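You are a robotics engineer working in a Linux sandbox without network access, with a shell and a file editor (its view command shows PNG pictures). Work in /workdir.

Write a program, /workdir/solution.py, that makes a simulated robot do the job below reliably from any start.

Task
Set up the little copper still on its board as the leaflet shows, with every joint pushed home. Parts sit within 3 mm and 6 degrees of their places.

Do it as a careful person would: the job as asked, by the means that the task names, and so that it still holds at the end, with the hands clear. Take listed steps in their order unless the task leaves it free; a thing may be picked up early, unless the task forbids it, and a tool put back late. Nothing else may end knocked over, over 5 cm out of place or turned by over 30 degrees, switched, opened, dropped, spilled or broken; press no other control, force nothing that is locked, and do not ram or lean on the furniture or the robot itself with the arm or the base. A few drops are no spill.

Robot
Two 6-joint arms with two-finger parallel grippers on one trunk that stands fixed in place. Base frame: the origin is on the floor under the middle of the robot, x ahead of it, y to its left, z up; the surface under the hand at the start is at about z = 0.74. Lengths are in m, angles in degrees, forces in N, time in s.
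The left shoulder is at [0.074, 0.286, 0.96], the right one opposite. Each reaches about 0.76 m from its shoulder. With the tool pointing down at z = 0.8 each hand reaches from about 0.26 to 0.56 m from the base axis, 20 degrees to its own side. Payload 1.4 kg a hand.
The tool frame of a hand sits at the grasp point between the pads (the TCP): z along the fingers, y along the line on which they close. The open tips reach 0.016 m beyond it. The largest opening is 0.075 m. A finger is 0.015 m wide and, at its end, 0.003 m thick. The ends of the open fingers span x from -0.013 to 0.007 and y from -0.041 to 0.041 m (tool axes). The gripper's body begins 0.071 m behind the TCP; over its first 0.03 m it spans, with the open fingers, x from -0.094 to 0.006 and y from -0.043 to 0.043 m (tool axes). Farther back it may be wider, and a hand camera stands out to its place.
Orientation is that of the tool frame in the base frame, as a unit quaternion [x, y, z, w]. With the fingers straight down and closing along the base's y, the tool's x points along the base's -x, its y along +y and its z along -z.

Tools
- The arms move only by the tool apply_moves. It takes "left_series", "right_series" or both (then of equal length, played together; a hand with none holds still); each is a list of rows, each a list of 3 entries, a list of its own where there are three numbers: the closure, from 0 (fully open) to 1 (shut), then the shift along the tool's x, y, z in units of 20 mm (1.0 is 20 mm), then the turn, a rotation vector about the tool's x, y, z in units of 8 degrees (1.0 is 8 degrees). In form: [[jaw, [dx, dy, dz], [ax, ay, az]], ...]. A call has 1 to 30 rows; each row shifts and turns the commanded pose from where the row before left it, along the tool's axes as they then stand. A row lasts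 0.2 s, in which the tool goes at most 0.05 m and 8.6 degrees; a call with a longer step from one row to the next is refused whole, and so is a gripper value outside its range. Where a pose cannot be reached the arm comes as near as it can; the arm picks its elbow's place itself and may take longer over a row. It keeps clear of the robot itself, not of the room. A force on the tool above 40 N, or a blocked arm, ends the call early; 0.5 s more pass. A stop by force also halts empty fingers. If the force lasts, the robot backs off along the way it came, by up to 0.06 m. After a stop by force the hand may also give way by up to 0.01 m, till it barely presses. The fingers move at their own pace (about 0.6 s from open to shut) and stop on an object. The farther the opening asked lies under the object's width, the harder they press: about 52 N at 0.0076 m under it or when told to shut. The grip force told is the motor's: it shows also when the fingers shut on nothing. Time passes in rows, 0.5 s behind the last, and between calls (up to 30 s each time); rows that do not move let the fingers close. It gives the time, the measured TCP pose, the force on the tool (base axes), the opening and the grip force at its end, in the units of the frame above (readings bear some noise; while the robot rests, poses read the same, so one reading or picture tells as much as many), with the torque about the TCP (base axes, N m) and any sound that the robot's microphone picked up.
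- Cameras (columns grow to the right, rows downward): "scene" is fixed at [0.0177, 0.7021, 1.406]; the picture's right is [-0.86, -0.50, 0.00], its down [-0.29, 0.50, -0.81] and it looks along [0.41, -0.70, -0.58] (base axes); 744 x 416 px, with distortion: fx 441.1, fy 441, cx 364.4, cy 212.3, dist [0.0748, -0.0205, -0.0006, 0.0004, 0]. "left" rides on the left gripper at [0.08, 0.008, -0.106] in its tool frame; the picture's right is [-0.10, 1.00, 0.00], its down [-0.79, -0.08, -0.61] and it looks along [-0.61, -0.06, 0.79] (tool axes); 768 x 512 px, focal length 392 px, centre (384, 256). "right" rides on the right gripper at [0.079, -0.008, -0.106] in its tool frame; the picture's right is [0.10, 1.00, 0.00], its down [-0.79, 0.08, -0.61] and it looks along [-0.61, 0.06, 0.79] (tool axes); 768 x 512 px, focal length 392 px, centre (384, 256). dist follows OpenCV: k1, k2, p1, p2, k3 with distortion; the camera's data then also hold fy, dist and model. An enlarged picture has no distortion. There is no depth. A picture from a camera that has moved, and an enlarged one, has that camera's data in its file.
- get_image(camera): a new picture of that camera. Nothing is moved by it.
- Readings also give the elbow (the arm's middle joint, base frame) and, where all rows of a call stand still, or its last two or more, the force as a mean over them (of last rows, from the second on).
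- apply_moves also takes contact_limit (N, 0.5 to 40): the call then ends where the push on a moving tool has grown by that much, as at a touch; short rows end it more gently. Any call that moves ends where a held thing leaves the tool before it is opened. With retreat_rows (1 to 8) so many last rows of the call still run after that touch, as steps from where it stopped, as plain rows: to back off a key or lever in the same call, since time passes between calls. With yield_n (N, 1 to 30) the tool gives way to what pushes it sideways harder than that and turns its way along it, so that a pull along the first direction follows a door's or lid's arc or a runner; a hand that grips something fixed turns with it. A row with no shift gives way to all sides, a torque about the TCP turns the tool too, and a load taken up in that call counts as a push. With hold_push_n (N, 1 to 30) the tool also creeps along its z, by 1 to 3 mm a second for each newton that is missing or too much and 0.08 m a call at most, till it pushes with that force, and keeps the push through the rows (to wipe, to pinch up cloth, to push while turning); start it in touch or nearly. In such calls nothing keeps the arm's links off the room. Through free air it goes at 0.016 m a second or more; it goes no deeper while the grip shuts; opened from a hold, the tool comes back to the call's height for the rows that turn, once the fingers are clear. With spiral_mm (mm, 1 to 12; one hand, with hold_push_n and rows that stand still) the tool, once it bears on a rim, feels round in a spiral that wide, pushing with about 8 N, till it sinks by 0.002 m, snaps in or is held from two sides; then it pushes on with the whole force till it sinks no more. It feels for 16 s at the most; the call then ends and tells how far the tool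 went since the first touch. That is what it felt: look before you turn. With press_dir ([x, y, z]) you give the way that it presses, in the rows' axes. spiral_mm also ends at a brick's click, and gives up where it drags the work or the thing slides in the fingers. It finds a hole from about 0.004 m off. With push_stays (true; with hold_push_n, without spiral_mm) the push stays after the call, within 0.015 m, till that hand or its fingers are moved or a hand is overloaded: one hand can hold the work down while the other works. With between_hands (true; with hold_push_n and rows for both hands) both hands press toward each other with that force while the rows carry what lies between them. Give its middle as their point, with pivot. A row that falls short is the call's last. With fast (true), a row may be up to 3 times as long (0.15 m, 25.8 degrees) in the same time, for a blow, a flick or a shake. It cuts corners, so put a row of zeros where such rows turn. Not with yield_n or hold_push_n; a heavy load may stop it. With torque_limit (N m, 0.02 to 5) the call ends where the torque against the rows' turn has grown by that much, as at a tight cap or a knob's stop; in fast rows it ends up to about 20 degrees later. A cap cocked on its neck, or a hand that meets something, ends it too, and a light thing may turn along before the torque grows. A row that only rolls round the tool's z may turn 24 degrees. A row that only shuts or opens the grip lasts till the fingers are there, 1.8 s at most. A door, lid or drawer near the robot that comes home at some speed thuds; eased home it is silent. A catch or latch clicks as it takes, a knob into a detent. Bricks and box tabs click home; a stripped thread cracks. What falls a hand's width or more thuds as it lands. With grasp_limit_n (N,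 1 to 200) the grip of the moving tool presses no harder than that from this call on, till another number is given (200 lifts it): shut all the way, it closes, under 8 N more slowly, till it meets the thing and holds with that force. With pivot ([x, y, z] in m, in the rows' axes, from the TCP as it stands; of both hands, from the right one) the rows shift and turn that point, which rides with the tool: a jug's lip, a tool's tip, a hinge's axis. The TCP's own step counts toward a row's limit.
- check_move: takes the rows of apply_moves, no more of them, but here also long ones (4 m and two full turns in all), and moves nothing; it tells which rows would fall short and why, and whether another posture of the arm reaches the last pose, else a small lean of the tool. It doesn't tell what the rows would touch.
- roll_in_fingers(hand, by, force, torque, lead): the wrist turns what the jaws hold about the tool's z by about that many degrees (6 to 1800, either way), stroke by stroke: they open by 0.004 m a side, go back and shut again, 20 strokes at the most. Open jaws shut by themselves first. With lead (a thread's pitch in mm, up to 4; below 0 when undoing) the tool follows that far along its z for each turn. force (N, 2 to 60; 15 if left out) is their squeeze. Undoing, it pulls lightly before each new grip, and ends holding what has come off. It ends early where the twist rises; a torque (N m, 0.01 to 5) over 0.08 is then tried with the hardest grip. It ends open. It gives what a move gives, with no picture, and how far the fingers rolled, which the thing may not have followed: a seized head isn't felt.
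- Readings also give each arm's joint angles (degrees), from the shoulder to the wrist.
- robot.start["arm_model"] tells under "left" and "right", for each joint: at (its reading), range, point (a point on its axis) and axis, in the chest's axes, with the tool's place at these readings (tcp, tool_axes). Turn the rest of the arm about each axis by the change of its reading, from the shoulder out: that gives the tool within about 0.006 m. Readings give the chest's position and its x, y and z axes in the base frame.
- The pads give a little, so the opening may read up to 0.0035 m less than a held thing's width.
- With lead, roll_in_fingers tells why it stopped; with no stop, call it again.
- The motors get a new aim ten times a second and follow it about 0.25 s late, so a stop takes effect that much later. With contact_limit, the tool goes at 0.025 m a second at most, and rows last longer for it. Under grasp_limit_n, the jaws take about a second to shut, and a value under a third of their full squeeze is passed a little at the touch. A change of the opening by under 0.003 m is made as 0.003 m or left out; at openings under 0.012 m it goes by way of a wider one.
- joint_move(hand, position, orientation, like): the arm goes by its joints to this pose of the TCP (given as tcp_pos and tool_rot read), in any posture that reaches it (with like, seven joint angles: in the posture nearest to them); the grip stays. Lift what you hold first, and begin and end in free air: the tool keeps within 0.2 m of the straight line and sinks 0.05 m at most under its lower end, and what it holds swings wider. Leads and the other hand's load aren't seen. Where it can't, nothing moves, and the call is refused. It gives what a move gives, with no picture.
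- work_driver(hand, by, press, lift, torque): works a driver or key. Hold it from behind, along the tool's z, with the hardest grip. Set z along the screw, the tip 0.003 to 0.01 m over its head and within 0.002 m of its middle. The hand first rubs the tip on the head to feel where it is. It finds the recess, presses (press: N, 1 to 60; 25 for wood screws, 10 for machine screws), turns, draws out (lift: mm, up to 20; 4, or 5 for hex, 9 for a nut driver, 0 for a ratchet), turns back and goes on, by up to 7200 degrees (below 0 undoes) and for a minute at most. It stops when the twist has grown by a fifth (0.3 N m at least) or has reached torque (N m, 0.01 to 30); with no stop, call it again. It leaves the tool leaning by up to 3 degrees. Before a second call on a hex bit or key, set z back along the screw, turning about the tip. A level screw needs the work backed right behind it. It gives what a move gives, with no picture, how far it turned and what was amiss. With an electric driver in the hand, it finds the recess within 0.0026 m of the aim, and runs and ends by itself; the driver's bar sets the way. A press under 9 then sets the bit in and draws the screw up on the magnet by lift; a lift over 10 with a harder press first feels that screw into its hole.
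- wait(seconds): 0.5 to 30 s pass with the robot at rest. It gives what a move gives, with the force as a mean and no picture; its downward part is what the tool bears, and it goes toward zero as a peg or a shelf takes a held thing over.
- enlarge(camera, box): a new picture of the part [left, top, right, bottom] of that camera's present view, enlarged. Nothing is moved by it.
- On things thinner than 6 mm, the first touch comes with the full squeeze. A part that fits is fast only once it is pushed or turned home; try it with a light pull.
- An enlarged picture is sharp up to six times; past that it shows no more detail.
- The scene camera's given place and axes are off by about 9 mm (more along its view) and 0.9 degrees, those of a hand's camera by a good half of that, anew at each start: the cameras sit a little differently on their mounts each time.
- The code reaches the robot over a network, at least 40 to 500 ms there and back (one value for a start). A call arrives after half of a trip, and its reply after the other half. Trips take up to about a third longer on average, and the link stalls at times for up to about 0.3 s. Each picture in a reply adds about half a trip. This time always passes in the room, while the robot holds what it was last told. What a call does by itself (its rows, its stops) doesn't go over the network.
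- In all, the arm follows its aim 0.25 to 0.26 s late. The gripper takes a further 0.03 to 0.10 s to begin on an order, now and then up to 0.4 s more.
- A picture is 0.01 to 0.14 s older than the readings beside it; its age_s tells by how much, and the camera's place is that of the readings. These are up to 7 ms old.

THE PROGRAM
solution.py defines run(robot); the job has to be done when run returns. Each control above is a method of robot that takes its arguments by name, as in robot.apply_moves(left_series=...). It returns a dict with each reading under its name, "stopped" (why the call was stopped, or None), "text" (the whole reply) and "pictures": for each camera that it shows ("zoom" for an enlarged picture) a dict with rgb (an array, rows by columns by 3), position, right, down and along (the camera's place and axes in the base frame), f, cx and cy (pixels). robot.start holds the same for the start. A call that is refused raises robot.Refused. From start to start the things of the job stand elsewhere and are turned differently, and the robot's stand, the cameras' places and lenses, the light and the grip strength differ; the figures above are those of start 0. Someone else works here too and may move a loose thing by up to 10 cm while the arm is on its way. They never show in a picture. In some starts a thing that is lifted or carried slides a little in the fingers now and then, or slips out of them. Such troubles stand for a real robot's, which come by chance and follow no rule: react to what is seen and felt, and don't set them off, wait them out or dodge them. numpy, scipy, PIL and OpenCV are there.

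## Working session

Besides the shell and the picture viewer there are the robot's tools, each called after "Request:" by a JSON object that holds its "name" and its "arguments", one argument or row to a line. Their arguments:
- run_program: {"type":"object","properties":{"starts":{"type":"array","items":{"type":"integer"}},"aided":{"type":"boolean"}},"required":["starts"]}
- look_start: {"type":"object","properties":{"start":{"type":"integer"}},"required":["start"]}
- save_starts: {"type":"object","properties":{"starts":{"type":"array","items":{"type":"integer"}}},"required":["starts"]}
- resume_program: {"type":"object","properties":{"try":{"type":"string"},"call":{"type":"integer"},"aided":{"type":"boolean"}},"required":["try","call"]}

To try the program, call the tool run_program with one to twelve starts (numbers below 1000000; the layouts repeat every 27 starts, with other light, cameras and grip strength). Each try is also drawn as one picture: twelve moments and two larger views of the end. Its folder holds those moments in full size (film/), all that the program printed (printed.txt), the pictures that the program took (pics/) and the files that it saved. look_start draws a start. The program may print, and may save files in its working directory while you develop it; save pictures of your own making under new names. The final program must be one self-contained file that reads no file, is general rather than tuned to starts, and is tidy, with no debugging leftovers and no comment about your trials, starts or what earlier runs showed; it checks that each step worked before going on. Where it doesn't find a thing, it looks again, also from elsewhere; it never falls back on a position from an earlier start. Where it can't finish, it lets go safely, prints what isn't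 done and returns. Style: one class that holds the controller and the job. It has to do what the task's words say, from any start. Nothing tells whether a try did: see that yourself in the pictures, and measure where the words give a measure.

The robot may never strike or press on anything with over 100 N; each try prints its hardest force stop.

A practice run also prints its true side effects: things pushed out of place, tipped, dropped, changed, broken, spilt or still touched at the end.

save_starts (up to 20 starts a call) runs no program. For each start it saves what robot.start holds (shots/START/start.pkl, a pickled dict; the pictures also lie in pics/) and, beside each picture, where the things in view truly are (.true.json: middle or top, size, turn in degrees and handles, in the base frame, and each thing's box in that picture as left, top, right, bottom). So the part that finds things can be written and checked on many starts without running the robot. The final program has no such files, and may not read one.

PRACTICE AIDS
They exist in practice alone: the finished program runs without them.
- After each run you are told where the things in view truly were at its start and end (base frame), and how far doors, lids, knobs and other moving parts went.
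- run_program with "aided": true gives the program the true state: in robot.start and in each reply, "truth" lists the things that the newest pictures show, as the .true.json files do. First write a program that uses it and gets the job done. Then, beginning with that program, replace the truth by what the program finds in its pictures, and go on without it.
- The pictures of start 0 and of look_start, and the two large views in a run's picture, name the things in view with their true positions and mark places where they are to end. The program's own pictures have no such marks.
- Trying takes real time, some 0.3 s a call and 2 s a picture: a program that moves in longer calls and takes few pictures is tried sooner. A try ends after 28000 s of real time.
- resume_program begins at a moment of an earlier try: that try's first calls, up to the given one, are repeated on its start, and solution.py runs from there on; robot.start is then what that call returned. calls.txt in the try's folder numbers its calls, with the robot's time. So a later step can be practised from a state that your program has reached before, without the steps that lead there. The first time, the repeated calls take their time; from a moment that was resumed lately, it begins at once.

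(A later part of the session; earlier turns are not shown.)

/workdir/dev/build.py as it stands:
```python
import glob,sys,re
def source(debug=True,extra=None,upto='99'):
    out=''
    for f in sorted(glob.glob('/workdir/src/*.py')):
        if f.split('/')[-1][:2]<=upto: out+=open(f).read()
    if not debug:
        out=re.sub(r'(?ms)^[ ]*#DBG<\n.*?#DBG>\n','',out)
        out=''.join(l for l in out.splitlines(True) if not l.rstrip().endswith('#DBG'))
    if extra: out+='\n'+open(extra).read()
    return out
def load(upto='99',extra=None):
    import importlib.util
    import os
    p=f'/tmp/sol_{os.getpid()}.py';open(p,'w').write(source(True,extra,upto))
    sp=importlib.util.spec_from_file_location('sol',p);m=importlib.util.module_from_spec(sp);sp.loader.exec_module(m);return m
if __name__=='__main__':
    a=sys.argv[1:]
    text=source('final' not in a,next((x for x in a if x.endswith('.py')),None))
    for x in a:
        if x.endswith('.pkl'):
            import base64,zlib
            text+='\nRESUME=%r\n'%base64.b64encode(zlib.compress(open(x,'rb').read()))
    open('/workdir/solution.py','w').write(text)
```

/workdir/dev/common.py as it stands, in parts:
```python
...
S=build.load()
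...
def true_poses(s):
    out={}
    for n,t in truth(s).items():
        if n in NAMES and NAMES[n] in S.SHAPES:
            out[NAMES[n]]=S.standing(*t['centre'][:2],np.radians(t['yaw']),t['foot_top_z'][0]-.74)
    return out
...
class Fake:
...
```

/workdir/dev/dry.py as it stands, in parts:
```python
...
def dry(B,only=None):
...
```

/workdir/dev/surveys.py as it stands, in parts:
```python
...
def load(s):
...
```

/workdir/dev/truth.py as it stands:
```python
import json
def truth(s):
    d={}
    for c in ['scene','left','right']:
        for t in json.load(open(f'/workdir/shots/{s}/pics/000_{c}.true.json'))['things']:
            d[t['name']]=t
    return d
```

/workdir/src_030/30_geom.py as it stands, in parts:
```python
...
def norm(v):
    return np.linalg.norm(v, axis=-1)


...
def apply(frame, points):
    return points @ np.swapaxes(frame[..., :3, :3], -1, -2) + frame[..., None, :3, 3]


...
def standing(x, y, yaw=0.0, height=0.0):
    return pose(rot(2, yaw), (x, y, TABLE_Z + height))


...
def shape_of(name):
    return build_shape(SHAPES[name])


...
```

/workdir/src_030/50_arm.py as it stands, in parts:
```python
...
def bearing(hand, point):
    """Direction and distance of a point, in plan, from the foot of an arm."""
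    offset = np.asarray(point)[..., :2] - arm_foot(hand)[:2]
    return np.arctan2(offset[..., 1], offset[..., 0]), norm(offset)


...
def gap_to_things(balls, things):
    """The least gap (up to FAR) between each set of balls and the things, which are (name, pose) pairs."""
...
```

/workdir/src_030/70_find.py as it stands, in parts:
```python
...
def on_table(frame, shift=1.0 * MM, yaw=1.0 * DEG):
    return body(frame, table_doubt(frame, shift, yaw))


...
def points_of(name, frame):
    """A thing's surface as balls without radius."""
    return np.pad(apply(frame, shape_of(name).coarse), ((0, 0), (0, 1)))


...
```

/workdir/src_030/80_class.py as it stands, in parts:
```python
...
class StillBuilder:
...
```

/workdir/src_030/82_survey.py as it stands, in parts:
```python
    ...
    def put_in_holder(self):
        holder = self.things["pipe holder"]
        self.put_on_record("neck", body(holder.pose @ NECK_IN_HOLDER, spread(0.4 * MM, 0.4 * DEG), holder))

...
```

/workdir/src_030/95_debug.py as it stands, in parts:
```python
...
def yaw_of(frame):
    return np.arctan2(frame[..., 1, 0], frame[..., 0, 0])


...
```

```bash
cd /workdir; ls runs/031_start3011 runs/031_start3011/film | head -40; cat runs/031_start30*/printed.txt | sort | uniq -c
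cat > dev/t_end.py <<'EOF'
import re,sys,numpy as np
NOM={'spirit burner':(-65,775),'iron furnace':(-65,784),'copper boiler':(-65,838),'copper dome':(-65,898),'tasting cup':(65,779),'tub stand':(65,790),'cooling tub':(65,852),'copper worm':(65,867),'swan neck':(0,932),'thermometer':(-43.2,968)}
for line in open(sys.argv[1]):
    start,text=line.split(':',1)
    t={m[0].strip():(np.array([float(v) for v in m[1].split(',')])*1000,float(m[2])) for m in re.findall(r'([a-z ]+) middle \[([^\]]+)\], turned (-?[\d.]+)',text)}
    b,yaw=t['still board'];c,s=np.cos(np.radians(yaw)),np.sin(np.radians(yaw))
    off={n:np.linalg.norm(t[n][0]-(b[0]+c*x,b[1]+s*x,z)) for n,(x,z) in NOM.items() if n in t}
    turn=max(abs((t['swan neck'][1]-yaw+180)%360-180),abs((t['tub stand'][1]-yaw+90)%180-90))
    w=max(off,key=off.get)
    print(start,'worst %.1f mm (%s)'%(off[w],w),'turn %.0f'%turn,'unlisted:',[n for n in NOM if n not in t])
EOF
cat > /tmp/end031.txt <<'EOF'
3011: still board middle [0.38, -0.13, 0.754], turned -89.0 degrees; spirit burner middle [0.379, -0.065, 0.775], turned 175.0 degrees; iron furnace middle [0.379, -0.064, 0.784], turned -40.0 degrees; copper boiler middle [0.379, -0.066, 0.838], turned -108.0 degrees; copper dome middle [0.38, -0.065, 0.898], turned 71.0 degrees; tasting cup middle [0.381, -0.196, 0.779], turned -143.0 degrees; tub stand middle [0.381, -0.195, 0.79], turned 91.0 degrees; cooling tub middle [0.38, -0.195, 0.852], turned -63.0 degrees; copper worm middle [0.381, -0.195, 0.867], turned 27.0 degrees; swan neck middle [0.38, -0.13, 0.932], turned -89.0 degrees; thermometer middle [0.379, -0.087, 0.968], turned -46.0 degrees
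3012: still board middle [0.475, 0.03, 0.754], turned -90.0 degrees; spirit burner middle [0.476, 0.094, 0.775], turned -71.0 degrees; iron furnace middle [0.476, 0.095, 0.784], turned -39.0 degrees; copper boiler middle [0.476, 0.094, 0.838], turned 158.0 degrees; copper dome middle [0.475, 0.094, 0.898], turned -56.0 degrees; tasting cup middle [0.476, -0.035, 0.779], turned -77.0 degrees; tub stand middle [0.475, -0.035, 0.79], turned -90.0 degrees; cooling tub middle [0.475, -0.034, 0.852], turned 165.0 degrees; copper worm middle [0.475, -0.034, 0.867], turned 75.0 degrees; swan neck middle [0.475, 0.029, 0.932], turned -90.0 degrees; thermometer middle [0.475, 0.073, 0.968], turned -115.0 degrees
3013: still board middle [0.476, -0.034, 0.754], turned -8.0 degrees; spirit burner middle [0.412, -0.025, 0.775], turned -165.0 degrees; iron furnace middle [0.411, -0.024, 0.784], turned 109.0 degrees; copper boiler middle [0.412, -0.025, 0.838], turned -177.0 degrees; copper dome middle [0.412, -0.025, 0.898], turned -71.0 degrees; tasting cup middle [0.539, -0.043, 0.779], turned -161.0 degrees; tub stand middle [0.54, -0.044, 0.79], turned 172.0 degrees; cooling tub middle [0.54, -0.043, 0.852], turned 141.0 degrees; copper worm middle [0.54, -0.043, 0.867], turned -25.0 degrees; swan neck middle [0.476, -0.034, 0.932], turned -8.0 degrees; thermometer middle [0.433, -0.027, 0.968], turned -93.0 degrees
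3014: still board middle [0.471, -0.004, 0.754], turned 79.0 degrees; spirit burner middle [0.459, -0.067, 0.775], turned -162.0 degrees; iron furnace middle [0.458, -0.067, 0.784], turned 139.0 degrees; copper boiler middle [0.459, -0.067, 0.838], turned -147.0 degrees; copper dome middle [0.459, -0.067, 0.898], turned 158.0 degrees; tasting cup middle [0.483, 0.059, 0.779], turned -47.0 degrees; tub stand middle [0.484, 0.061, 0.79], turned 79.0 degrees; cooling tub middle [0.484, 0.06, 0.852], turned -119.0 degrees; copper worm middle [0.484, 0.06, 0.867], turned -145.0 degrees; swan neck middle [0.472, -0.002, 0.932], turned 79.0 degrees; thermometer middle [0.463, -0.045, 0.968], turned -134.0 degrees
3015: still board middle [0.427, -0.094, 0.754], turned -92.0 degrees; spirit burner middle [0.429, -0.029, 0.775], turned -99.0 degrees; iron furnace middle [0.43, -0.028, 0.784], turned -140.0 degrees; copper boiler middle [0.429, -0.029, 0.838], turned -118.0 degrees; copper dome middle [0.429, -0.029, 0.898], turned -104.0 degrees; tasting cup middle [0.425, -0.158, 0.779], turned -37.0 degrees; tub stand middle [0.425, -0.159, 0.79], turned 88.0 degrees; cooling tub middle [0.425, -0.158, 0.852], turned -105.0 degrees; copper worm middle [0.424, -0.159, 0.867], turned -18.0 degrees; swan neck middle [0.427, -0.094, 0.932], turned -92.0 degrees; thermometer middle [0.428, -0.051, 0.968], turned -2.0 degrees
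3016: still board middle [0.398, -0.066, 0.754], turned 43.0 degrees; spirit burner middle [0.352, -0.111, 0.775], turned -18.0 degrees; iron furnace middle [0.35, -0.111, 0.784], turned 152.0 degrees; copper boiler middle [0.351, -0.11, 0.838], turned 171.0 degrees; copper dome middle [0.351, -0.111, 0.898], turned -64.0 degrees; tasting cup middle [0.445, -0.022, 0.779], turned 122.0 degrees; tub stand middle [0.446, -0.022, 0.79], turned -137.0 degrees; cooling tub middle [0.446, -0.022, 0.852], turned 79.0 degrees; copper worm middle [0.446, -0.022, 0.867], turned 177.0 degrees; swan neck middle [0.399, -0.066, 0.932], turned 43.0 degrees; thermometer middle [0.367, -0.096, 0.968], turned 1.0 degrees
3017: still board middle [0.392, 0.012, 0.754], turned 0.0 degrees; iron furnace middle [0.328, 0.013, 0.784], turned -156.0 degrees; copper boiler middle [0.328, 0.012, 0.838], turned -112.0 degrees; copper dome middle [0.327, 0.012, 0.898], turned 59.0 degrees; tasting cup middle [0.457, 0.013, 0.779], turned -23.0 degrees; tub stand middle [0.457, 0.012, 0.79], turned 0.0 degrees; cooling tub middle [0.457, 0.011, 0.852], turned 14.0 degrees; copper worm middle [0.457, 0.011, 0.867], turned -13.0 degrees; swan neck middle [0.392, 0.012, 0.932], turned 0.0 degrees; thermometer middle [0.348, 0.012, 0.968], turned 136.0 degrees
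3018: still board middle [0.409, -0.043, 0.754], turned -160.0 degrees; spirit burner middle [0.47, -0.021, 0.775], turned -88.0 degrees; iron furnace middle [0.469, -0.02, 0.784], turned -130.0 degrees; copper boiler middle [0.47, -0.021, 0.838], turned -97.0 degrees; copper dome middle [0.47, -0.022, 0.898], turned 25.0 degrees; tasting cup middle [0.348, -0.066, 0.779], turned -91.0 degrees; tub stand middle [0.348, -0.066, 0.79], turned 21.0 degrees; cooling tub middle [0.348, -0.066, 0.852], turned 94.0 degrees; copper worm middle [0.348, -0.066, 0.867], turned -177.0 degrees; swan neck middle [0.408, -0.044, 0.932], turned -160.0 degrees; thermometer middle [0.449, -0.029, 0.968], turned 19.0 degrees
3019: still board middle [0.538, -0.019, 0.754], turned -8.0 degrees; spirit burner middle [0.474, -0.009, 0.775], turned 12.0 degrees; iron furnace middle [0.474, -0.009, 0.784], turned 73.0 degrees; copper boiler middle [0.474, -0.009, 0.838], turned -19.0 degrees; copper dome middle [0.474, -0.009, 0.898], turned 86.0 degrees; tasting cup middle [0.602, -0.028, 0.779], turned 84.0 degrees; tub stand middle [0.602, -0.028, 0.79], turned 172.0 degrees; cooling tub middle [0.602, -0.028, 0.852], turned 145.0 degrees; copper worm middle [0.602, -0.028, 0.867], turned -127.0 degrees; swan neck middle [0.539, -0.019, 0.932], turned -9.0 degrees; thermometer middle [0.496, -0.012, 0.968], turned -3.0 degrees
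3020: still board middle [0.44, -0.042, 0.754], turned -95.0 degrees; spirit burner middle [0.446, 0.023, 0.775], turned -95.0 degrees; iron furnace middle [0.446, 0.023, 0.784], turned 6.0 degrees; copper boiler middle [0.446, 0.022, 0.838], turned -127.0 degrees; copper dome middle [0.446, 0.023, 0.898], turned -77.0 degrees; tasting cup middle [0.435, -0.106, 0.779], turned -38.0 degrees; tub stand middle [0.435, -0.106, 0.79], turned 85.0 degrees; cooling tub middle [0.434, -0.106, 0.852], turned 73.0 degrees; copper worm middle [0.434, -0.107, 0.867], turned 157.0 degrees; swan neck middle [0.439, -0.042, 0.932], turned -96.0 degrees; thermometer middle [0.443, 0.001, 0.968], turned 141.0 degrees
EOF
python3 dev/t_end.py /tmp/end031.txt; head -c 600 runs/031_start3014/calls.txt; ls runs/031_start3014/pics | wc -l
```

```text
runs/031_start3011:
calls.txt
film
film.png
pics
printed.txt
solution.py

runs/031_start3011/film:
00_0s.png
01_47s.png
02_97s.png
03_149s.png
04_216s.png
05_320s.png
06_442s.png
07_615s.png
08_855s.png
09_1003s.png
10_1177s.png
11_1361s.png
     10 The still is set up.
3011 worst 1.1 mm (copper dome) turn 0 unlisted: []
3012 worst 1.4 mm (spirit burner) turn 0 unlisted: []
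3013 worst 1.4 mm (tasting cup) turn 0 unlisted: []
3014 worst 2.2 mm (swan neck) turn 0 unlisted: []
3015 worst 1.3 mm (iron furnace) turn 0 unlisted: []
3016 worst 1.7 mm (spirit burner) turn 0 unlisted: []
3017 worst 1.4 mm (iron furnace) turn 0 unlisted: ['spirit burner']
3018 worst 1.4 mm (swan neck) turn 1 unlisted: []
3019 worst 1.3 mm (thermometer) turn 1 unlisted: []
3020 worst 1.0 mm (tasting cup) turn 1 unlisted: []
1 3.5 s apply_moves
2 3.6 s get_image
3 11.1 s apply_moves
4 15.3 s apply_moves
5 15.5 s get_image
6 18.3 s apply_moves
7 18.4 s get_image
8 21.2 s apply_moves
9 21.4 s get_image
10 24.3 s apply_moves
11 24.5 s get_image
12 28.3 s apply_moves
13 28.4 s get_image
14 32.2 s apply_moves
15 32.4 s get_image
16 35.0 s apply_moves
17 35.1 s get_image
18 38.3 s apply_moves
19 38.4 s get_image
20 42.6 s apply_moves
21 42.8 s get_image
22 44.9 s apply_moves
23 45.2 s get_image
24 48.2 s apply_moves
25 48.4 s get_image
26 51.7 s apply_moves
27 51.8 s get_image
28 59.2 s apply_moves
29 63.1 s apply_moves670
```

View /workdir/runs/031_start3014/film.png

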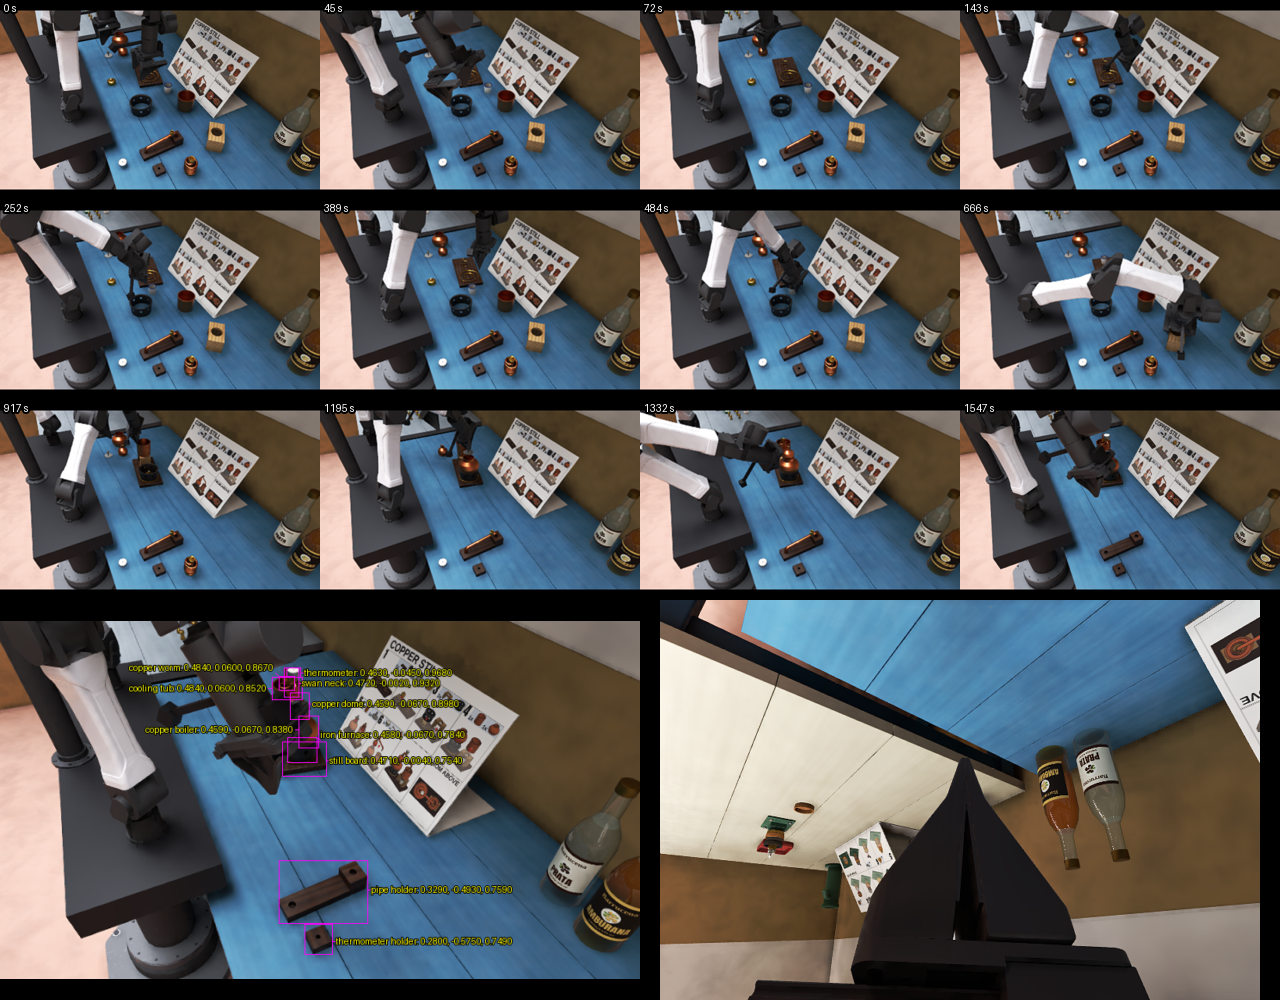

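```bash
cd /workdir; cat runs/031_start30*/calls.txt | sed -E 's/^[0-9]+ [0-9.]+ s //' | cut -c1-60 | sort | uniq -c | sort -rn | head; ls runs/031_start3014/pics | head -8
cat > dev/t_waits.py <<'EOF'
import sys,glob
for d in sorted(glob.glob('/workdir/runs/%s_*'%sys.argv[1])):
    rows=[l.split() for l in open(d+'/calls.txt')]
    out=[]
    for i,r in enumerate(rows):
        if r[3]=='wait':
            out.append('%s@%.0f(%.1f)'%(r[0],float(r[1]),float(r[1])-float(rows[i-1][1])))
    print(d[-9:],len(out),' '.join(out))
EOF
python3 dev/t_waits.py 031
```

```text
   5219 apply_moves
   1750 get_image
   1087 enlarge
    129 wait
000_left.json
000_left.png
000_right.json
000_right.png
000_scene.json
000_scene.png
002_left.json
002_left.png
start3011 13 59@156(1.4) 139@305(1.4) 192@396(1.4) 202@415(2.2) 211@429(1.4) 273@538(1.4) 327@632(1.4) 385@726(1.5) 451@830(1.3) 512@937(1.4) 576@1051(1.4) 634@1160(1.3) 698@1268(1.4)
start3012 13 62@146(1.2) 121@237(1.3) 179@321(1.2) 234@402(1.1) 238@409(1.7) 277@475(1.2) 337@561(1.2) 411@657(1.1) 475@746(1.2) 534@835(1.2) 601@929(1.2) 657@1021(1.2) 731@1122(1.3)
start3013 13 66@162(1.3) 87@211(1.4) 145@308(1.3) 209@403(1.3) 265@495(1.3) 321@585(1.3) 419@723(1.2) 476@809(1.3) 533@904(1.3) 602@1011(1.3) 656@1111(1.3) 670@1152(1.4) 734@1258(1.4)
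start3014 12 56@136(1.8) 219@491(1.2) 282@583(1.2) 344@667(1.1) 409@758(1.2) 471@842(1.2) 564@957(1.2) 639@1061(1.2) 715@1168(1.1) 780@1254(1.2) 840@1351(1.2) 899@1448(1.1)
start3015 12 55@138(1.9) 158@420(1.3) 217@512(1.3) 273@593(1.2) 333@691(1.3) 391@770(1.2) 450@851(1.2) 535@965(1.3) 593@1055(1.2) 661@1151(1.2) 714@1236(1.2) 773@1323(1.2)
start3016 14 61@141(1.1) 125@232(1.1) 178@305(1.1) 249@396(1.1) 317@487(1.1) 380@567(1.2) 433@638(1.1) 497@722(1.1) 558@803(1.1) 623@911(1.1) 637@942(3.9) 679@1018(1.1) 695@1060(1.1) 761@1150(1.1)
start3017 12 59@139(1.1) 125@240(1.2) 185@323(1.2) 249@416(1.2) 349@573(1.1) 409@654(1.1) 468@734(1.2) 532@827(1.2) 598@920(1.1) 655@1019(1.1) 672@1058(1.2) 735@1154(1.2)
start3018 14 69@152(1.2) 128@239(1.2) 189@326(1.2) 252@416(1.2) 316@501(1.1) 326@519(1.9) 339@538(1.1) 406@624(1.2) 477@711(1.2) 529@788(1.2) 591@875(1.2) 648@965(1.2) 712@1061(1.2) 726@1092(2.0)
start3019 12 61@143(1.2) 122@246(1.2) 181@327(1.2) 265@442(1.2) 321@522(1.2) 413@638(1.2) 483@729(1.2) 562@837(1.2) 622@925(1.2) 678@1021(1.2) 692@1052(1.2) 753@1146(1.2)
start3020 14 62@143(1.1) 123@229(1.1) 127@237(1.6) 161@296(1.1) 219@374(1.2) 287@468(1.1) 347@552(1.1) 415@638(1.1) 477@715(1.1) 541@808(1.2) 605@890(1.1) 663@980(1.2) 724@1060(1.9) 760@1150(1.1)
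```

```bash
cd /workdir; ls dev; wc -l dev/dry.py dev/common.py; cat dev/dry.py dev/common.py
```

```text
T0.pkl
T1.pkl
T11.pkl
T12.pkl
T13.pkl
T15.pkl
T16.pkl
T17.pkl
T19.pkl
T2.pkl
T3.pkl
T4.pkl
T6.pkl
T7.pkl
T8.pkl
T9.pkl
build.py
collect.py
common.py
dry.py
dump_looks.py
e_tmp.py
ed.py
grab.py
hough.py
kin0.py
l.sh
lint.py
looks.py
mkstate.py
ortho.py
plot_layouts.py
poses15.pkl
poses5.pkl
poses9.pkl
r1.py
r2.py
r_finger.py
r_show.py
r_survey.py
refine.py
rp.py
shares.py
sheet.py
show_hand.py
show_parts.py
sum.sh
surveys.py
t.py
t2.py
t_acc.py
t_arm.py
t_cover.py
t_end.py
t_f6.py
t_far.py
t_finger.py
t_gp.py
t_guard.py
t_guard2.py
t_guard3.py
t_hand.py
t_ho.py
t_ho2.py
t_mem.py
t_mount.py
t_neck.py
t_plan.py
t_poses.py
t_re.py
t_reach.py
t_rest.py
t_scene.py
t_show.py
t_slips.py
t_st.py
t_st2.py
t_stiff.py
t_survey.py
t_sv2.py
t_touch.py
t_under.py
t_waits.py
t_why.py
tape.py
truth.py
wrap.py
x_guard.py
x_latch.py
x_recover.py
  57 dev/dry.py
  61 dev/common.py
 118 total
"""Dry run: perfect arms, perfect sight. Tests plans and ways."""
from common import *
from t_plan import scene
class Dry:
    class Refused(Exception): pass
    def __init__(s,B):
        s.B=B;s.tool={h:a.reading.copy() for h,a in B.arms.items()};s.width={h:a.width for h,a in B.arms.items()};s.low=(1,None);s.holding={};s.rows=0
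    def reply(s):
        r=dict(stopped=None,text='',pictures={},t=s.rows*0.2)
        for h in s.tool:
            q,room=S.backward(h,s.tool[h])
            r.update({h+'_tcp_pos':s.tool[h][:3,3],h+'_tool_rot':S.Rotation.from_matrix(s.tool[h][:3,:3]).as_quat(),h+'_joint angles':np.insert(q/S.DEG,2,0),h+'_gripper_width':s.width[h],h+'_contact_force':[0,0,0]})
        return r
    def wait(s,**a): return s.reply()
    def apply_moves(s,**a):
        for h in s.tool:
            for jaw,d,t in a.get(h+'_series',[]):
                s.rows+=1
                new=s.tool[h]@S.pose(S.turn(np.array(t)*8*S.DEG),np.array(d)*0.02)
                if S.backward(h,new)[1]<-1*S.DEG: S.log('TROUBLE OUT OF REACH',h,S.backward(h,new)[0]/S.DEG)
                s.tool[h]=new;s.width[h]=max((1-jaw)*0.075,s.holding.get(h,0)*(jaw==1))
        return s.reply()
class DryBuilder(S.StillBuilder):
    def look(self,arms,focus=None): return [],{}
    def confirm(self,name,views): self.lose(name);self.note(S.Rec(name=name,pose=self.things[name].pose))
    def refind(self,name): self.lost.discard(name)
    def grip(self,arm,name,grasp):
        self.robot.holding[arm.hand]=grasp.width;super().grip(arm,name,grasp)
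    def open_and_leave(self,arm): self.robot.holding.pop(arm.hand);super().open_and_leave(arm)
    def press(self,arm): pass
    def lower(self,arm,goal): self.slide(arm,S.shifted(arm.tool.pose,-self.height_over(arm,goal)*S.UP))
    def watch(self,arm,name,goal): return super().watch(arm,name,goal) if WATCH else S.Rec(arms=[arm],zone=goal[None,:3,3],grip=self.things[name].mean)
WATCH='w' in sys.argv
def dry(B,only=None):
    B.__class__=DryBuilder;B.robot=Dry(B);lines=[];t=time.time()
    S.log=lambda *a:lines.append('<'+' '.join(str(x) for x in a[1:])+'>') if str(a[0]).startswith('TROUBLE') else None
    S.dbg_plan=lambda B,name,best:None if B.holder() and best.to=='seat' and best.cost<4 else lines.append('%s %s%s%.1f'%(name[:4],best.arm.hand[0],{'seat':'','table':'T','hand':'H'}[best.to],best.cost)) if best.to!='seat' or best.cost>3 else None
    old=S.shortest_way
    def sw(*a):
        t=time.time();r=old(*a)
        if r is None or time.time()-t>2.5: lines.append('prm%s%.0fs'%('!' if r is None else '',time.time()-t))
        return r
    if 'v' in sys.argv: S.dbg_way=lambda B,arm,p,q:arm.holds and print(arm.holds,p.__name__,len(q),(B.heights(arm,q)*1000)[np.linspace(0,len(q)-1,9).astype(int)].astype(int))
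    S.shortest_way=sw
    if only:
        for n in S.PARTS:
            if n==only: break
            B.things[n]=S.body(B.seat_of(n),S.SEAT_DOUBT,B.things[S.PARTS[n].base]);B.seated.append(n)
        B.next_part=lambda:None if only in B.seated else only
    else: B.barred=B.barred_parts()
    r=B.attempt(B.assemble);S.shortest_way=old
    return ('FAIL ' if r else 'ok ')+'%.0fs '%(time.time()-t)+'; '.join(lines)
if __name__=='__main__':
    for s in [int(a) for a in sys.argv[1:] if a.isdigit()]:
        B=scene(s)
        if len(B.things)<14: print(s,'lacks',[n for n in [*S.PARTS,*S.FIXTURES] if n not in B.things]);continue
        print(s,dry(B)[:900],flush=True)
import sys,json,glob,time,pickle,os; sys.path.insert(0,'/workdir/dev')
import numpy as np,cv2
import build
from truth import truth
S=build.load()
np.set_printoptions(precision=2,suppress=True,linewidth=170)
NAMES={'still board':'board','spirit burner':'burner','iron furnace':'furnace','copper boiler':'boiler','herb sieve':'sieve','copper dome':'dome','tasting cup':'cup','tub stand':'stand','cooling tub':'tub','copper worm':'worm','swan neck':'neck','thermometer':'thermometer','pipe holder':'pipe holder','thermometer holder':'block','leaflet':'leaflet'}
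def pic(f):
    d=json.load(open(f[:-4]+'.json'));d['rgb']=cv2.imread(f)[...,::-1].copy();return d
def true_poses(s):
    out={}
    for n,t in truth(s).items():
        if n in NAMES and NAMES[n] in S.SHAPES:
            out[NAMES[n]]=S.standing(*t['centre'][:2],np.radians(t['yaw']),t['foot_top_z'][0]-.74)
    return out
def tile(ims,cols,out):
    w=max(i.shape[1] for i in ims);h=max(i.shape[0] for i in ims)
    W=np.zeros((h*((len(ims)+cols-1)//cols),w*cols,3),np.uint8)
    for k,i in enumerate(ims): W[k//cols*h:k//cols*h+i.shape[0],k%cols*w:k%cols*w+i.shape[1]]=i
    cv2.imwrite(out,W)
class Fake:
    class Refused(Exception): pass
    def __init__(s,n): s.start=pickle.load(open(f'/workdir/shots/{n}/start.pkl','rb'))
class End(BaseException): pass
class Replay:
    """Gives the replies of an earlier try in order. loose: pictures are matched in order, other calls get the readings before the next picture."""
    class Refused(Exception): pass
    def __init__(s,run,stop=None,loose=False):
        s.dir=f'/workdir/runs/{run}';s.tape,start,pics=pickle.load(open(s.dir+'/tape.pkl','rb'))
        s.files=sorted(glob.glob(s.dir+'/pics/*.png'));s.k=0;s.stop=stop;s.loose=loose
        s.start=dict(start,pictures={c:dict(p,rgb=np.zeros((512,768,3),np.uint8)) for c,p in pics.items()})
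        s.files=[f for f in s.files if not f.split('/')[-1].startswith('000')]
        s.number={};n=0
        for i,t in enumerate(s.tape):
            for c in t[2]['pictures']: s.number[i,c]=n;n+=1
        assert n==len(s.files),(n,len(s.files))
    def reply(s,i):
        r=s.tape[i][2]
        return dict(r,pictures={c:dict(p,rgb=cv2.imread(s.files[s.number[i,c]])[...,::-1].copy()) for c,p in r['pictures'].items()})
    def __getattr__(s,name):
        def f(**a):
            if s.k>=len(s.tape) or (s.stop and s.k>=s.stop): raise End()
            if s.loose:
                j=next((j for j in range(s.k,len(s.tape)) if s.tape[j][0] in('get_image','enlarge')),None)
                if j is None: raise End()
                if name in('get_image','enlarge'): s.k=j+1;return s.reply(j)
                i=max([i for i in range(j) if s.tape[i][2].get('left_tcp_pos') is not None],default=None)
                return dict(s.start if i is None else s.tape[i][2],pictures={},stopped=None)
            if s.tape[s.k][0]!=name: print('DIVERGED at',s.k,name,s.tape[s.k][0]);raise End()
            s.k+=1;return s.reply(s.k-1)
        return f
def replay(run,stop=None,loose=False,draw=False):
    S.D.quiet=True;S.D.draw=draw;B=S.StillBuilder(Replay(run,stop,loose))
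    try: B.work()
    except End: pass
    except Exception:
        import traceback;traceback.print_exc()
    return B
def state(run,name):
    import sys;sys.modules.setdefault('solution',S)
    S.D.quiet=True;B=S.StillBuilder(Fake(0));st,S.D.truth,_,_=pickle.load(open(f'/workdir/runs/{run}/state_{name}.pkl','rb'));vars(B).update(st);return B
```

```bash
cd /workdir; cat src/83_plan.py
```

```text
    # ------------------------------------------------------------ choosing grasps

    def place(self, name, frame, grasps, lift=LIFT * UP, opening=open_width, rough=False):
        """A pose of a part, with a cost for each hand, twin and grasp; nearness to things is added when it matters."""
        frames = frame @ twins(name, 12 if rough else 36)
        tools = frames[:, None] @ np.array([grasp.frame for grasp in grasps])
        costs = np.full((2,) + tools.shape[:2], np.inf, np.float32)
        halves = np.array([open_width(grasp.width) / 2 for grasp in grasps])
        tip = halves * abs(tools[..., 2, 1]) - 0.016 * tools[..., 2, 2]
        likely = (tools[..., 2, 2] < 0.6) & (tools[..., 2, 3] - tip > TABLE_Z)
        likely[likely] = gap_to_table(placed_balls(tools[likely], HAND_BALLS[[0, 3, 12, 15, -2, -1]])) > 0
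        tools = tools[likely]
        for cost, arm in zip(costs, self.arms.values()):
            if len(tools):
                posture = backward(arm.hand, tools) if rough else order_for(arm, tools)[1:]
                tried = [2 * np.exp(-np.square((tools - tool) * (2, 2, 2, 20)).sum((1, 2))) for tool in arm.failures]
                roll = abs(posture[0][:, 5] - arm.q[5]) * bool(arm.holds)
                cost[likely] = strain(*posture) + 2 * tools[:, 2, 1] ** 2 + 0.1 * roll + sum(tried)
        return Rec(name=name, frames=frames, costs=costs, least=costs.min(1), checked=np.isinf(costs), lift=lift,
                   opening=opening, fee=FEES["upright" if is_level(frame) else "lying"])

    def nearness(self, arm, tools, opening, obstacles):
        """A cost for the nearness to things and limits on a way of the tool."""
        _, q, room = order_for(arm, tools)
        if room.min() < 0 or (gap := self.gaps(arm, q, tools, opening, obstacles).min()) < -0.5 * MM:
            return np.inf
        return np.interp(gap / MM, (-0.5, 1.1, 1.2, 4, 9), (8, 3, 0.6, 0.25, 0)) + 0.25 * strain(q, room).max()

    def way_in(self, arm, tool, opening, obstacles):
        """Where the open fingers best come from to a grasp, from above or from behind: its cost and direction."""
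        above = unit(UP - tool[2, 1] * tool[:3, 1] - 0.15 * tool[:3, 2])
        best = (np.inf, -tool[:3, 2])
        for fee, direction in ((0.0, above), (0.3, unit(above - tool[:3, 2])), (0.4, -tool[:3, 2])):
            if fee < best[0]:
                tools = shifted(tool, np.outer((0, 0.008, 0.02, APPROACH), direction))
                best = min(best, (fee + self.nearness(arm, tools, opening, obstacles), direction),
                           key=lambda way: way[0])
        return best

    def check_grasp(self, place, hand, grasps, number):
        """Adds the cost of nearness for a grasp's best twin at a place. Gives whether that was still to do."""
        index = (hand, place.costs[hand, :, number].argmin(), number)
        if place.checked[index]:
            return False
        arm, grasp, frame = list(self.arms.values())[hand], grasps[number], place.frames[index[1]]
        tool, obstacles = frame @ grasp.frame, self.obstacles([place.name])
        cost = self.nearness(arm, shifted(tool, np.outer((0, 0.5, 1), place.lift)), grasp.width, obstacles)
        if np.isfinite(cost):
            cost += self.way_in(arm, tool, place.opening(grasp.width), obstacles + [(place.name, frame)])[0]
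        place.costs[hand, ~place.checked[hand, :, number], number] += 0.1 * min(cost, 2)
        place.costs[index] += cost
        place.checked[index], place.least[hand, number] = True, place.costs[hand, :, number].min()
        return True

    def seat_of(self, name):
        """The pose that a part has to end in."""
        if name == "neck":
            ends = [apply(self.things[n].pose, np.array([[0, 0, z * MM]]))[0] for n, z in (("dome", 49), ("worm", 70))]
            along = ends[1] - ends[0]
            return pose(rot(2, np.arctan2(along[1], along[0])), np.r_[np.mean(ends, 0)[:2], ends[0][2] - 21 * MM])
        return self.things[PARTS[name].base].pose @ PARTS[name].seat

    def lift_for(self, name):
        """The step by which a part gets free: up out of its base, up from the table, or out from under the platform."""
        thing = self.things[name]
        if thing.parent is not None:
            return PARTS[name].over * UP
        covered = gap_to_things(points_of(name, shifted(thing.pose, 1.5 * LIFT * UP)), self.bulk[:1]) < MM
        return LIFT * (0.4 * UP + X if covered else UP)

    def free_spots(self, name):
        """Places on the table, handy for the arms, where a part may be put down for a new grasp."""
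        spots = np.array([(x, y, TABLE_Z) for x in np.arange(0.3, 0.6, 0.02) for y in np.arange(-0.5, 0.51, 0.02)])
        balls = np.c_[spots + 0.015 * UP, np.full(len(spots), shape_of(name).radius + 0.005)]
        gap = gap_to_things(balls[:, None], self.obstacles([name]))
        chosen = []
        for wish in [(x, y) for x in (0.34, 0.48) for y in (-0.35, -0.15, 0.0, 0.15, 0.35)]:
            cost = np.where(gap > 0.005, norm(spots[:, :2] - wish) - 3 * gap, np.inf)
            if cost.min() < 0.1 and all(norm(spots[cost.argmin()] - spot) > 0.05 for spot in chosen):
                chosen.append(spots[cost.argmin()])
        return chosen

    def stops_for(self, name, grasps):
        """The places in which a part may be laid on the table to be taken anew."""
        return [self.place(name, standing(*spot[:2], yaw) @ rest, grasps, rough=True)
                for spot in self.free_spots(name) for rest in resting_poses(name)
                for yaw in np.arange(0, 1 if is_level(rest) and name not in SYMMETRY else 360, 45) * DEG]

    def route(self, start, seat, stops, grasps, own, limit):
        """The cheapest route and its cost; what it rests on is checked, unless that cost is over the limit."""
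        for _ in range(4000):
            cost, legs = cheapest_route(start, seat, stops, own)
            if cost > limit or not any([self.check_grasp(place, hand, grasps, number)
                                        for hand, number, *places in legs for place in places]):
                return cost, legs
        return np.inf, []

    def meeting_cost(self, name, frame, arms, tools, grasps):
        """A cost for the nearness of two hands that are on one part in the air, to each other and to all else."""
        obstacles, widths = self.obstacles([name]), [open_width(grasp.width) for grasp in grasps]
        balls = [arm_balls(arm.hand, backward(arm.hand, tool)[0], tool, width, 3)
                 for arm, tool, width in zip(arms, tools, widths)]
        apart = gap_between(*balls)
        balls = np.vstack(balls + [points_of(name, frame)])
        if apart < 0.012 or min(gap_to_things(balls, obstacles), gap_to_table(balls)) < 0.025:
            return np.inf
        obstacles.append((name, frame))
        return np.interp(apart, (0.012, 0.035), (1.5, 0)) + sum(
            self.way_in(arms[k], tools[k], widths[k], obstacles + hand_pieces(tools[1 - k], widths[1 - k]))[0]
            for k in (0, 1))

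    def pairs_apart(self, name, grasps, ends, own):
        """Random pairs of grasps, cheap at the two ends, that leave room for two hands; and the second's twins."""
        odds = [np.exp(-0.7 * np.float64(own + place.least[hand])) for place, hand in ends]
        if not all(map(np.sum, odds)):
            return [], []
        numbers = np.array([self.random.choice(len(grasps), 6000, p=chance / chance.sum()) for chance in odds]).T
        holds = np.array([grasp.frame for grasp in grasps])[numbers]
        turns = self.random.choice(twins(name, 12), len(numbers))
        balls = np.vstack([HAND_BALLS, hand_balls(0.03)[len(HAND_BALLS)::24]])
        apart = gap_between(placed_balls(holds[:, 0], balls), placed_balls(turns @ holds[:, 1], balls)) > 0.018
        return numbers[apart], turns[apart]

    def hand_over(self, hand, start, seat, grasps, own, best):
        """The cheapest of the best plan so far and of many random ways to pass the part on in the air."""
        name, count, uniform = start.name, 30000, self.random.uniform
        arms, ends = list(self.arms.values())[::1 - 2 * hand], [(start, hand), (seat, 1 - hand)]
        numbers, turns = self.pairs_apart(name, grasps, ends, own)
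        if not len(numbers):
            return best
        chosen = self.random.integers(len(numbers), size=count)
        numbers, turns = numbers[chosen], turns[chosen]
        holds = np.array([grasp.frame for grasp in grasps])[numbers]
        axes = tool_axes(SIDE[arms[0].hand] * uniform(-1.9, 0.3, count), uniform(0, 1.8, count), uniform(-2, 2, count))
        frames = pose(axes, uniform((0.28, -0.2, 0.82), (0.52, 0.2, 1.0), (count, 3))) @ inverse(holds[:, 0])
        tools = np.stack([frames @ holds[:, 0], frames @ turns @ holds[:, 1]], 1)
        in_air = FEES["hand-over"] + 5 * (tools[:, 0, 2, 3] - 0.82) + sum(
            0.5 * strain(*backward(arm.hand, tools[:, k])) for k, arm in enumerate(arms))

        def total(k):
            return in_air[k] + sum(own[n] + place.least[side, n] for (place, side), n in zip(ends, numbers[k].T))

        for k in np.argsort(total(np.arange(count)))[:1500]:
            if total(k) < best.cost:
                in_air[k] += self.meeting_cost(name, frames[k], arms, tools[k], [grasps[n] for n in numbers[k]])
            while total(k) < best.cost:
                if not any([self.check_grasp(place, side, grasps, n) for (place, side), n in zip(ends, numbers[k])]):
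                    onward = Rec(arm=arms[1], grasp=grasps[numbers[k, 1]], twin=turns[k])
                    best = Rec(cost=total(k), hand=hand, number=numbers[k, 0], goal=frames[k], to="hand", onward=onward)
        return best

    def first_place(self, name):
        """A part's grasps, their own costs and its present place; if it is held, only its grasp will do there."""
        thing, grasps, arm = self.things[name], grasps_of(name), self.holder()
        if arm:
            grasps = grasps + [altered(arm.grasp, frame=inverse(thing.mean))]
        start = self.place(name, thing.pose, grasps, self.lift_for(name))
        if arm:
            start.checked[:], start.least[:], start.least[list(SIDE).index(arm.hand), -1] = True, np.inf, 0.0
        return grasps, np.array([grasp.cost for grasp in grasps], np.float32), start

    def plan(self, name, aside=False):
        """Chooses hand and grasp for a part, and where it goes: to its seat, or to the table or the other hand first.

        A part that is to be set aside goes to the table. Gives None if there is no way.
        """
        (grasps, own, start), best = self.first_place(name), Rec(cost=np.inf, hand=None)

        def better(end, stops, limit):
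            cost, legs = self.route(start, end, stops, grasps, own, limit)
            if cost >= limit:
                return best
            hand, number, _, put = legs[0]
            return Rec(cost=cost + aside * end.fee, hand=hand, number=number,
                       to="table" if aside or put is not end else "seat",
                       goal=put.frames[put.costs[hand, :, number].argmin()])

        if aside:
            for stop in self.stops_for(name, grasps):
                best = better(stop, [], best.cost - stop.fee)
        else:
            seat = self.place(name, self.seat_of(name), grasps, PARTS[name].over * UP, release_width)
            best = better(seat, [], GOOD_ENOUGH)
            if best.hand is None:
                for hand in (0, 1):
                    best = self.hand_over(hand, start, seat, grasps, own, best)
                best = better(seat, self.stops_for(name, grasps), best.cost)
        if best.hand is None:
            return None
        best.arm, best.grasp = list(self.arms.values())[best.hand], grasps[best.number]
        best.twin = inverse(self.things[name].pose) @ start.frames[start.costs[best.hand, :, best.number].argmin()]
        dbg_plan(self, name, best)  #DBG
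        return best

    def grasp_cost(self, name):
        """The cost of the cheapest grasp of a part where it lies."""
        grasps, own, start = self.first_place(name)
        while True:
            costs = own + start.least
            hand, number = np.unravel_index(costs.argmin(), costs.shape)
            if not self.check_grasp(start, hand, grasps, number):
                return costs.min()

    def barred_parts(self):
        """The parts that can be grasped now, but hardly once the parts before them are in their places."""
        things, later = self.things, {}
        self.things = dict(things)
        for name in PARTS:
            if name in self.known() and name != "neck":
                later[name] = self.grasp_cost(name)
            self.things[name] = body(self.seat_of(name))
        self.things = things
        log("later", {n: round(float(c), 1) for n, c in later.items()})  #DBG
        return [name for name, cost in later.items()
                if cost > GOOD_ENOUGH and cost > self.grasp_cost(name) + GOOD_ENOUGH]
```

```bash
cd /workdir/dev; cat t_plan.py | head -40; cat truth.py; ls ../shots | tr '\n' ' '; python3 - <<'EOF'
from common import *
for s in (13,14):
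    try: print(s,{n:(np.round(p[:2,3],3).tolist()) for n,p in true_poses(s).items() if n in('board','cup','burner')})
    except Exception as e: print(s,e)
EOF
```

```text
from common import *
S.D.quiet=True
def scene(s):
    B=S.StillBuilder(Fake(s));T=true_poses(s);B.searching=False
    if os.path.exists('/workdir/dev/T%d.pkl'%s): T=pickle.load(open('/workdir/dev/T%d.pkl'%s,'rb'))
    B.things={n:S.on_table(M) for n,M in T.items() if n in S.PARTS or n in S.FIXTURES};B.bulk+=[('leaflet',T['leaflet'])] if 'leaflet' in T else []
    return B
def route(B,n,show=False):
    out=[];t=time.time()
    S.dbg_plan=lambda B,name,best:out.append('%s%s%.1f'%(best.arm.hand[0],{'seat':'','table':'T','hand':'H'}[best.to],best.cost)+('(%.0f)'%(S.lean_of(best.goal)/S.DEG) if best.to!='seat' else ''))
    for k in range(5):
        p=B.plan(n,n in B.barred)
        if p is None: out.append('FAIL');break
        B.things[n]=S.on_table(p.goal)
        if n in B.barred: B.barred.remove(n);break
        if p.to!='table': break
    return '>'.join(out)+(' [%.0fs]'%(time.time()-t) if time.time()-t>4 else '')
if __name__=='__main__':
  for s in map(int,sys.argv[1:]):
    B=scene(s);line=[]
    t=time.time();B.barred=B.barred_parts();line.append('barred %s %.0fs'%(B.barred,time.time()-t))
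    for n in list(B.barred): line.append(n[:4]+' '+route(B,n))
    for n in S.PARTS:
        if n in B.things: line.append(n[:4]+' '+route(B,n))
        B.things[n]=S.on_table(B.seat_of(n))
    print(s,'; '.join(line),flush=True)
import json
def truth(s):
    d={}
    for c in ['scene','left','right']:
        for t in json.load(open(f'/workdir/shots/{s}/pics/000_{c}.true.json'))['things']:
            d[t['name']]=t
    return d
0 1 10 11 12 13 14 15 16 17 18 19 2 3 4 5 6 7 8 9 13 {'board': [0.411, 0.003], 'burner': [0.348, 0.193], 'cup': [0.65, -0.312]}
14 {'board': [0.38, -0.13], 'burner': [0.386, 0.375], 'cup': [0.313, -0.349]}
```

Request:
{"name": "save_starts", "arguments": {
  "starts": [20,21,22,23,24,25,26]
}}

```text
shots/20: start.pkl, pics/000_scene.true.json, pics/000_right.true.json, pics/000_left.true.json
shots/21: start.pkl, pics/000_scene.true.json, pics/000_right.true.json, pics/000_left.true.json
shots/22: start.pkl, pics/000_scene.true.json, pics/000_right.true.json, pics/000_left.true.json
shots/23: start.pkl, pics/000_scene.true.json, pics/000_right.true.json, pics/000_left.true.json
shots/24: start.pkl, pics/000_scene.true.json, pics/000_right.true.json, pics/000_left.true.json
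shots/25: start.pkl, pics/000_scene.true.json, pics/000_right.true.json, pics/000_left.true.json
shots/26: start.pkl, pics/000_scene.true.json, pics/000_right.true.json, pics/000_left.true.json
```

```bash
cd /workdir/dev; cat > synth.py <<'EOF'
"""Synthetic layouts: positions drawn from the pools of the 27 known ones, with jitter."""
from common import *
def known():
    out=[]
    for s in range(27):
        T=true_poses(s)
        if os.path.exists('/workdir/dev/T%d.pkl'%s): T={**T,**pickle.load(open('/workdir/dev/T%d.pkl'%s,'rb'))}
        out.append(T)
    return out
K=known()
def foot(n,M): return S.apply(M,S.shape_of(n).coarse)[:,:2]
def gap(a,b):
    from scipy.spatial import cKDTree
    if cv2.pointPolygonTest(cv2.convexHull(np.float32(a)),tuple(map(float,b.mean(0))),False)>0: return -1
    if cv2.pointPolygonTest(cv2.convexHull(np.float32(b)),tuple(map(float,a.mean(0))),False)>0: return -1
    return cKDTree(a).query(b)[0].min()
if __name__=='__main__':
    for n in [*S.FIXTURES,*S.PARTS,'leaflet']:
        P=np.array([T[n][:2,3] for T in K if n in T]);Y=np.array([S.yaw_of(T[n])/S.DEG for T in K if n in T])
        g=[min(gap(foot(n,T[n]),foot(m,T[m])) for m in T if m!=n and {m,n}!={'neck','pipe holder'}) for T in K if n in T]
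        r=np.min([S.bearing(h,np.c_[P,P[:,0]])[1] for h in S.SIDE],0)
        print('%-12s'%n,len(P),'x',P[:,0].min().round(2),P[:,0].max().round(2),'y',P[:,1].min().round(2),P[:,1].max().round(2),'reach',np.sort(r)[[0,1,-3,-2,-1]],'gap mm',(np.sort(g)[:4]*1000).round())
EOF
python3 synth.py
```

```text
Traceback (most recent call last):
  File "/workdir/dev/synth.py", line 20, in <module>
    g=[min(gap(foot(n,T[n]),foot(m,T[m])) for m in T if m!=n and {m,n}!={'neck','pipe holder'}) for T in K if n in T]
       ~~~^^^^^^^^^^^^^^^^^^^^^^^^^^^^^^^^^^^^^^^^^^^^^^^^^^^^^^^^^^^^^^^^^^^^^^^^^^^^^^^^^^^^^
  File "/workdir/dev/synth.py", line 20, in <genexpr>
    g=[min(gap(foot(n,T[n]),foot(m,T[m])) for m in T if m!=n and {m,n}!={'neck','pipe holder'}) for T in K if n in T]
                            ~~~~^^^^^^^^
  File "/workdir/dev/synth.py", line 11, in foot
    def foot(n,M): return S.apply(M,S.shape_of(n).coarse)[:,:2]
                                    ~~~~~~~~~~^^^
  File "/tmp/sol_32176.py", line 328, in shape_of
    return build_shape(SHAPES[name])
                       ~~~~~~^^^^^^
KeyError: 'white cachaca bottle'
```

```bash
cd /workdir/dev; sed -i "s/        out.append(T)/        out.append({n:M for n,M in T.items() if n in [*S.FIXTURES,*S.PARTS,'leaflet']})/" synth.py; python3 synth.py
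```

```text
board        27 x 0.34 0.54 y -0.17 0.16 reach [0.31 0.33 0.52 0.52 0.55] gap mm [20. 23. 28. 32.]
pipe holder  27 x 0.29 0.64 y -0.49 -0.18 reach [0.25 0.25 0.48 0.51 0.58] gap mm [18. 26. 29. 30.]
block        27 x 0.28 0.43 y -0.57 -0.28 reach [0.25 0.25 0.39 0.39 0.39] gap mm [23. 24. 25. 25.]
cup          27 x 0.31 0.65 y -0.57 -0.2 reach [0.26 0.26 0.54 0.57 0.59] gap mm [25. 36. 36. 40.]
burner       27 x 0.19 0.74 y -0.02 0.49 reach [0.16 0.17 0.56 0.57 0.69] gap mm [36. 36. 38. 44.]
stand        27 x 0.22 0.71 y -0.61 0.15 reach [0.18 0.19 0.63 0.67 0.69] gap mm [18. 19. 20. 24.]
furnace      27 x 0.22 0.73 y -0.26 0.38 reach [0.21 0.21 0.46 0.5  0.68] gap mm [36. 41. 41. 42.]
tub          27 x 0.37 0.69 y -0.57 0.09 reach [0.31 0.35 0.61 0.63 0.64] gap mm [28. 32. 32. 36.]
boiler       27 x 0.29 0.62 y 0.09 0.51 reach [0.27 0.32 0.55 0.57 0.58] gap mm [23. 34. 36. 42.]
worm         27 x 0.19 0.68 y -0.62 -0.17 reach [0.16 0.2  0.62 0.63 0.63] gap mm [23. 25. 32. 32.]
sieve        27 x 0.2 0.61 y -0.07 0.53 reach [0.15 0.19 0.51 0.54 0.59] gap mm [37. 41. 46. 48.]
dome         27 x 0.21 0.59 y -0.12 0.59 reach [0.17 0.2  0.53 0.53 0.59] gap mm [29. 36. 37. 38.]
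neck         27 x 0.29 0.64 y -0.49 -0.18 reach [0.25 0.25 0.48 0.51 0.58] gap mm [36. 42. 46. 46.]
thermometer  27 x 0.17 0.74 y -0.58 -0.02 reach [0.16 0.18 0.55 0.6  0.72] gap mm [24. 29. 31. 35.]
leaflet      18 x 0.69 0.86 y -0.24 0.19 reach [0.63 0.66 0.78 0.78 0.85] gap mm [19. 24. 32. 33.]
```

```bash
cd /workdir/dev; cat > t_synth.py <<'EOF'
from dry import *
from synth import K,foot,gap
def layout(seed):
    r=np.random.default_rng(seed)
    while True:
        T={}
        for n in ['leaflet','board','pipe holder','block']+[p for p in S.PARTS if p!='neck']:
            pool=[k[n] for k in K if n in k];P=np.array([M[:2,3] for M in pool])
            for _ in range(200):
                M=pool[r.integers(len(pool))]
                xy=np.clip(M[:2,3]+r.normal(0,0.0 if n in('leaflet','block') else 0.04,2),P.min(0)-0.01,P.max(0)+0.01)
                yaw=S.yaw_of(M)+(0 if n in('leaflet','block') else r.normal(0,0.15) if n=='pipe holder' else r.uniform(-np.pi,np.pi))
                N=S.standing(*xy,yaw)
                if min(S.bearing(h,N[:3,3])[1] for h in S.SIDE)>(0.56 if n=='board' else 0.9 if n=='leaflet' else 0.72): continue
                if S.gap_to_things(S.points_of(n,N),[('platform',S.standing(0,0))])<0.005: continue
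                if all(gap(foot(n,N),foot(m,T[m]))>0.02 for m in T): T[n]=N;break
            else: break
        else:
            T['neck']=T['pipe holder']@S.NECK_IN_HOLDER
            return T
def synth_scene(seed):
    B=S.StillBuilder(Fake(0));T=layout(seed);B.searching=False
    B.things={n:S.on_table(M) for n,M in T.items() if n!='leaflet'};B.bulk+=[('leaflet',T['leaflet'])];B.put_in_holder()
    return B
if __name__=='__main__':
    S.D.quiet=True
    for s in range(int(sys.argv[1]),int(sys.argv[2])):
        print(s,dry(synth_scene(s))[:500],flush=True)
EOF
export OMP_NUM_THREADS=1 OPENBLAS_NUM_THREADS=1
(timeout 3000 python3 t_synth.py 0 50 w > /tmp/syn_a.txt 2>&1 &) ; (timeout 3000 python3 t_synth.py 50 100 w > /tmp/syn_b.txt 2>&1 &) ; sleep 420; cat /tmp/syn_a.txt /tmp/syn_b.txt | cut -c1-260
```

```text
0 ok 67s prm4s
1 ok 81s 
2 ok 86s prm4s; prm6s; prm5s; prm3s; prm3s; ther r3.9; prm4s
3 ok 63s neck rH7.2; neck rH6.6; prm3s; prm4s
4 ok 49s prm4s; siev lT2.9; siev lT2.8
5 ok 51s 
50 ok 59s 
51 ok 75s prm3s; prm5s; neck r6.1; neck r6.1; ther r3.8; prm3s
52 ok 74s stan rT4.9; stan rT4.0; prm7s; prm3s
53 ok 54s neck r5.9; neck r4.9
54 ok 41s ther r3.8
55 ok 45s 
56 ok 40s 
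```

```bash
sleep 575; wc -l /tmp/syn_?.txt
```

```text
  16 /tmp/syn_a.txt
  15 /tmp/syn_b.txt
  31 total
```

```bash
sleep 575; wc -l /tmp/syn_?.txt
```

```text
  26 /tmp/syn_a.txt
  25 /tmp/syn_b.txt
  51 total
```

```bash
sleep 575; wc -l /tmp/syn_?.txt
```

```text
  36 /tmp/syn_a.txt
  35 /tmp/syn_b.txt
  71 total
```

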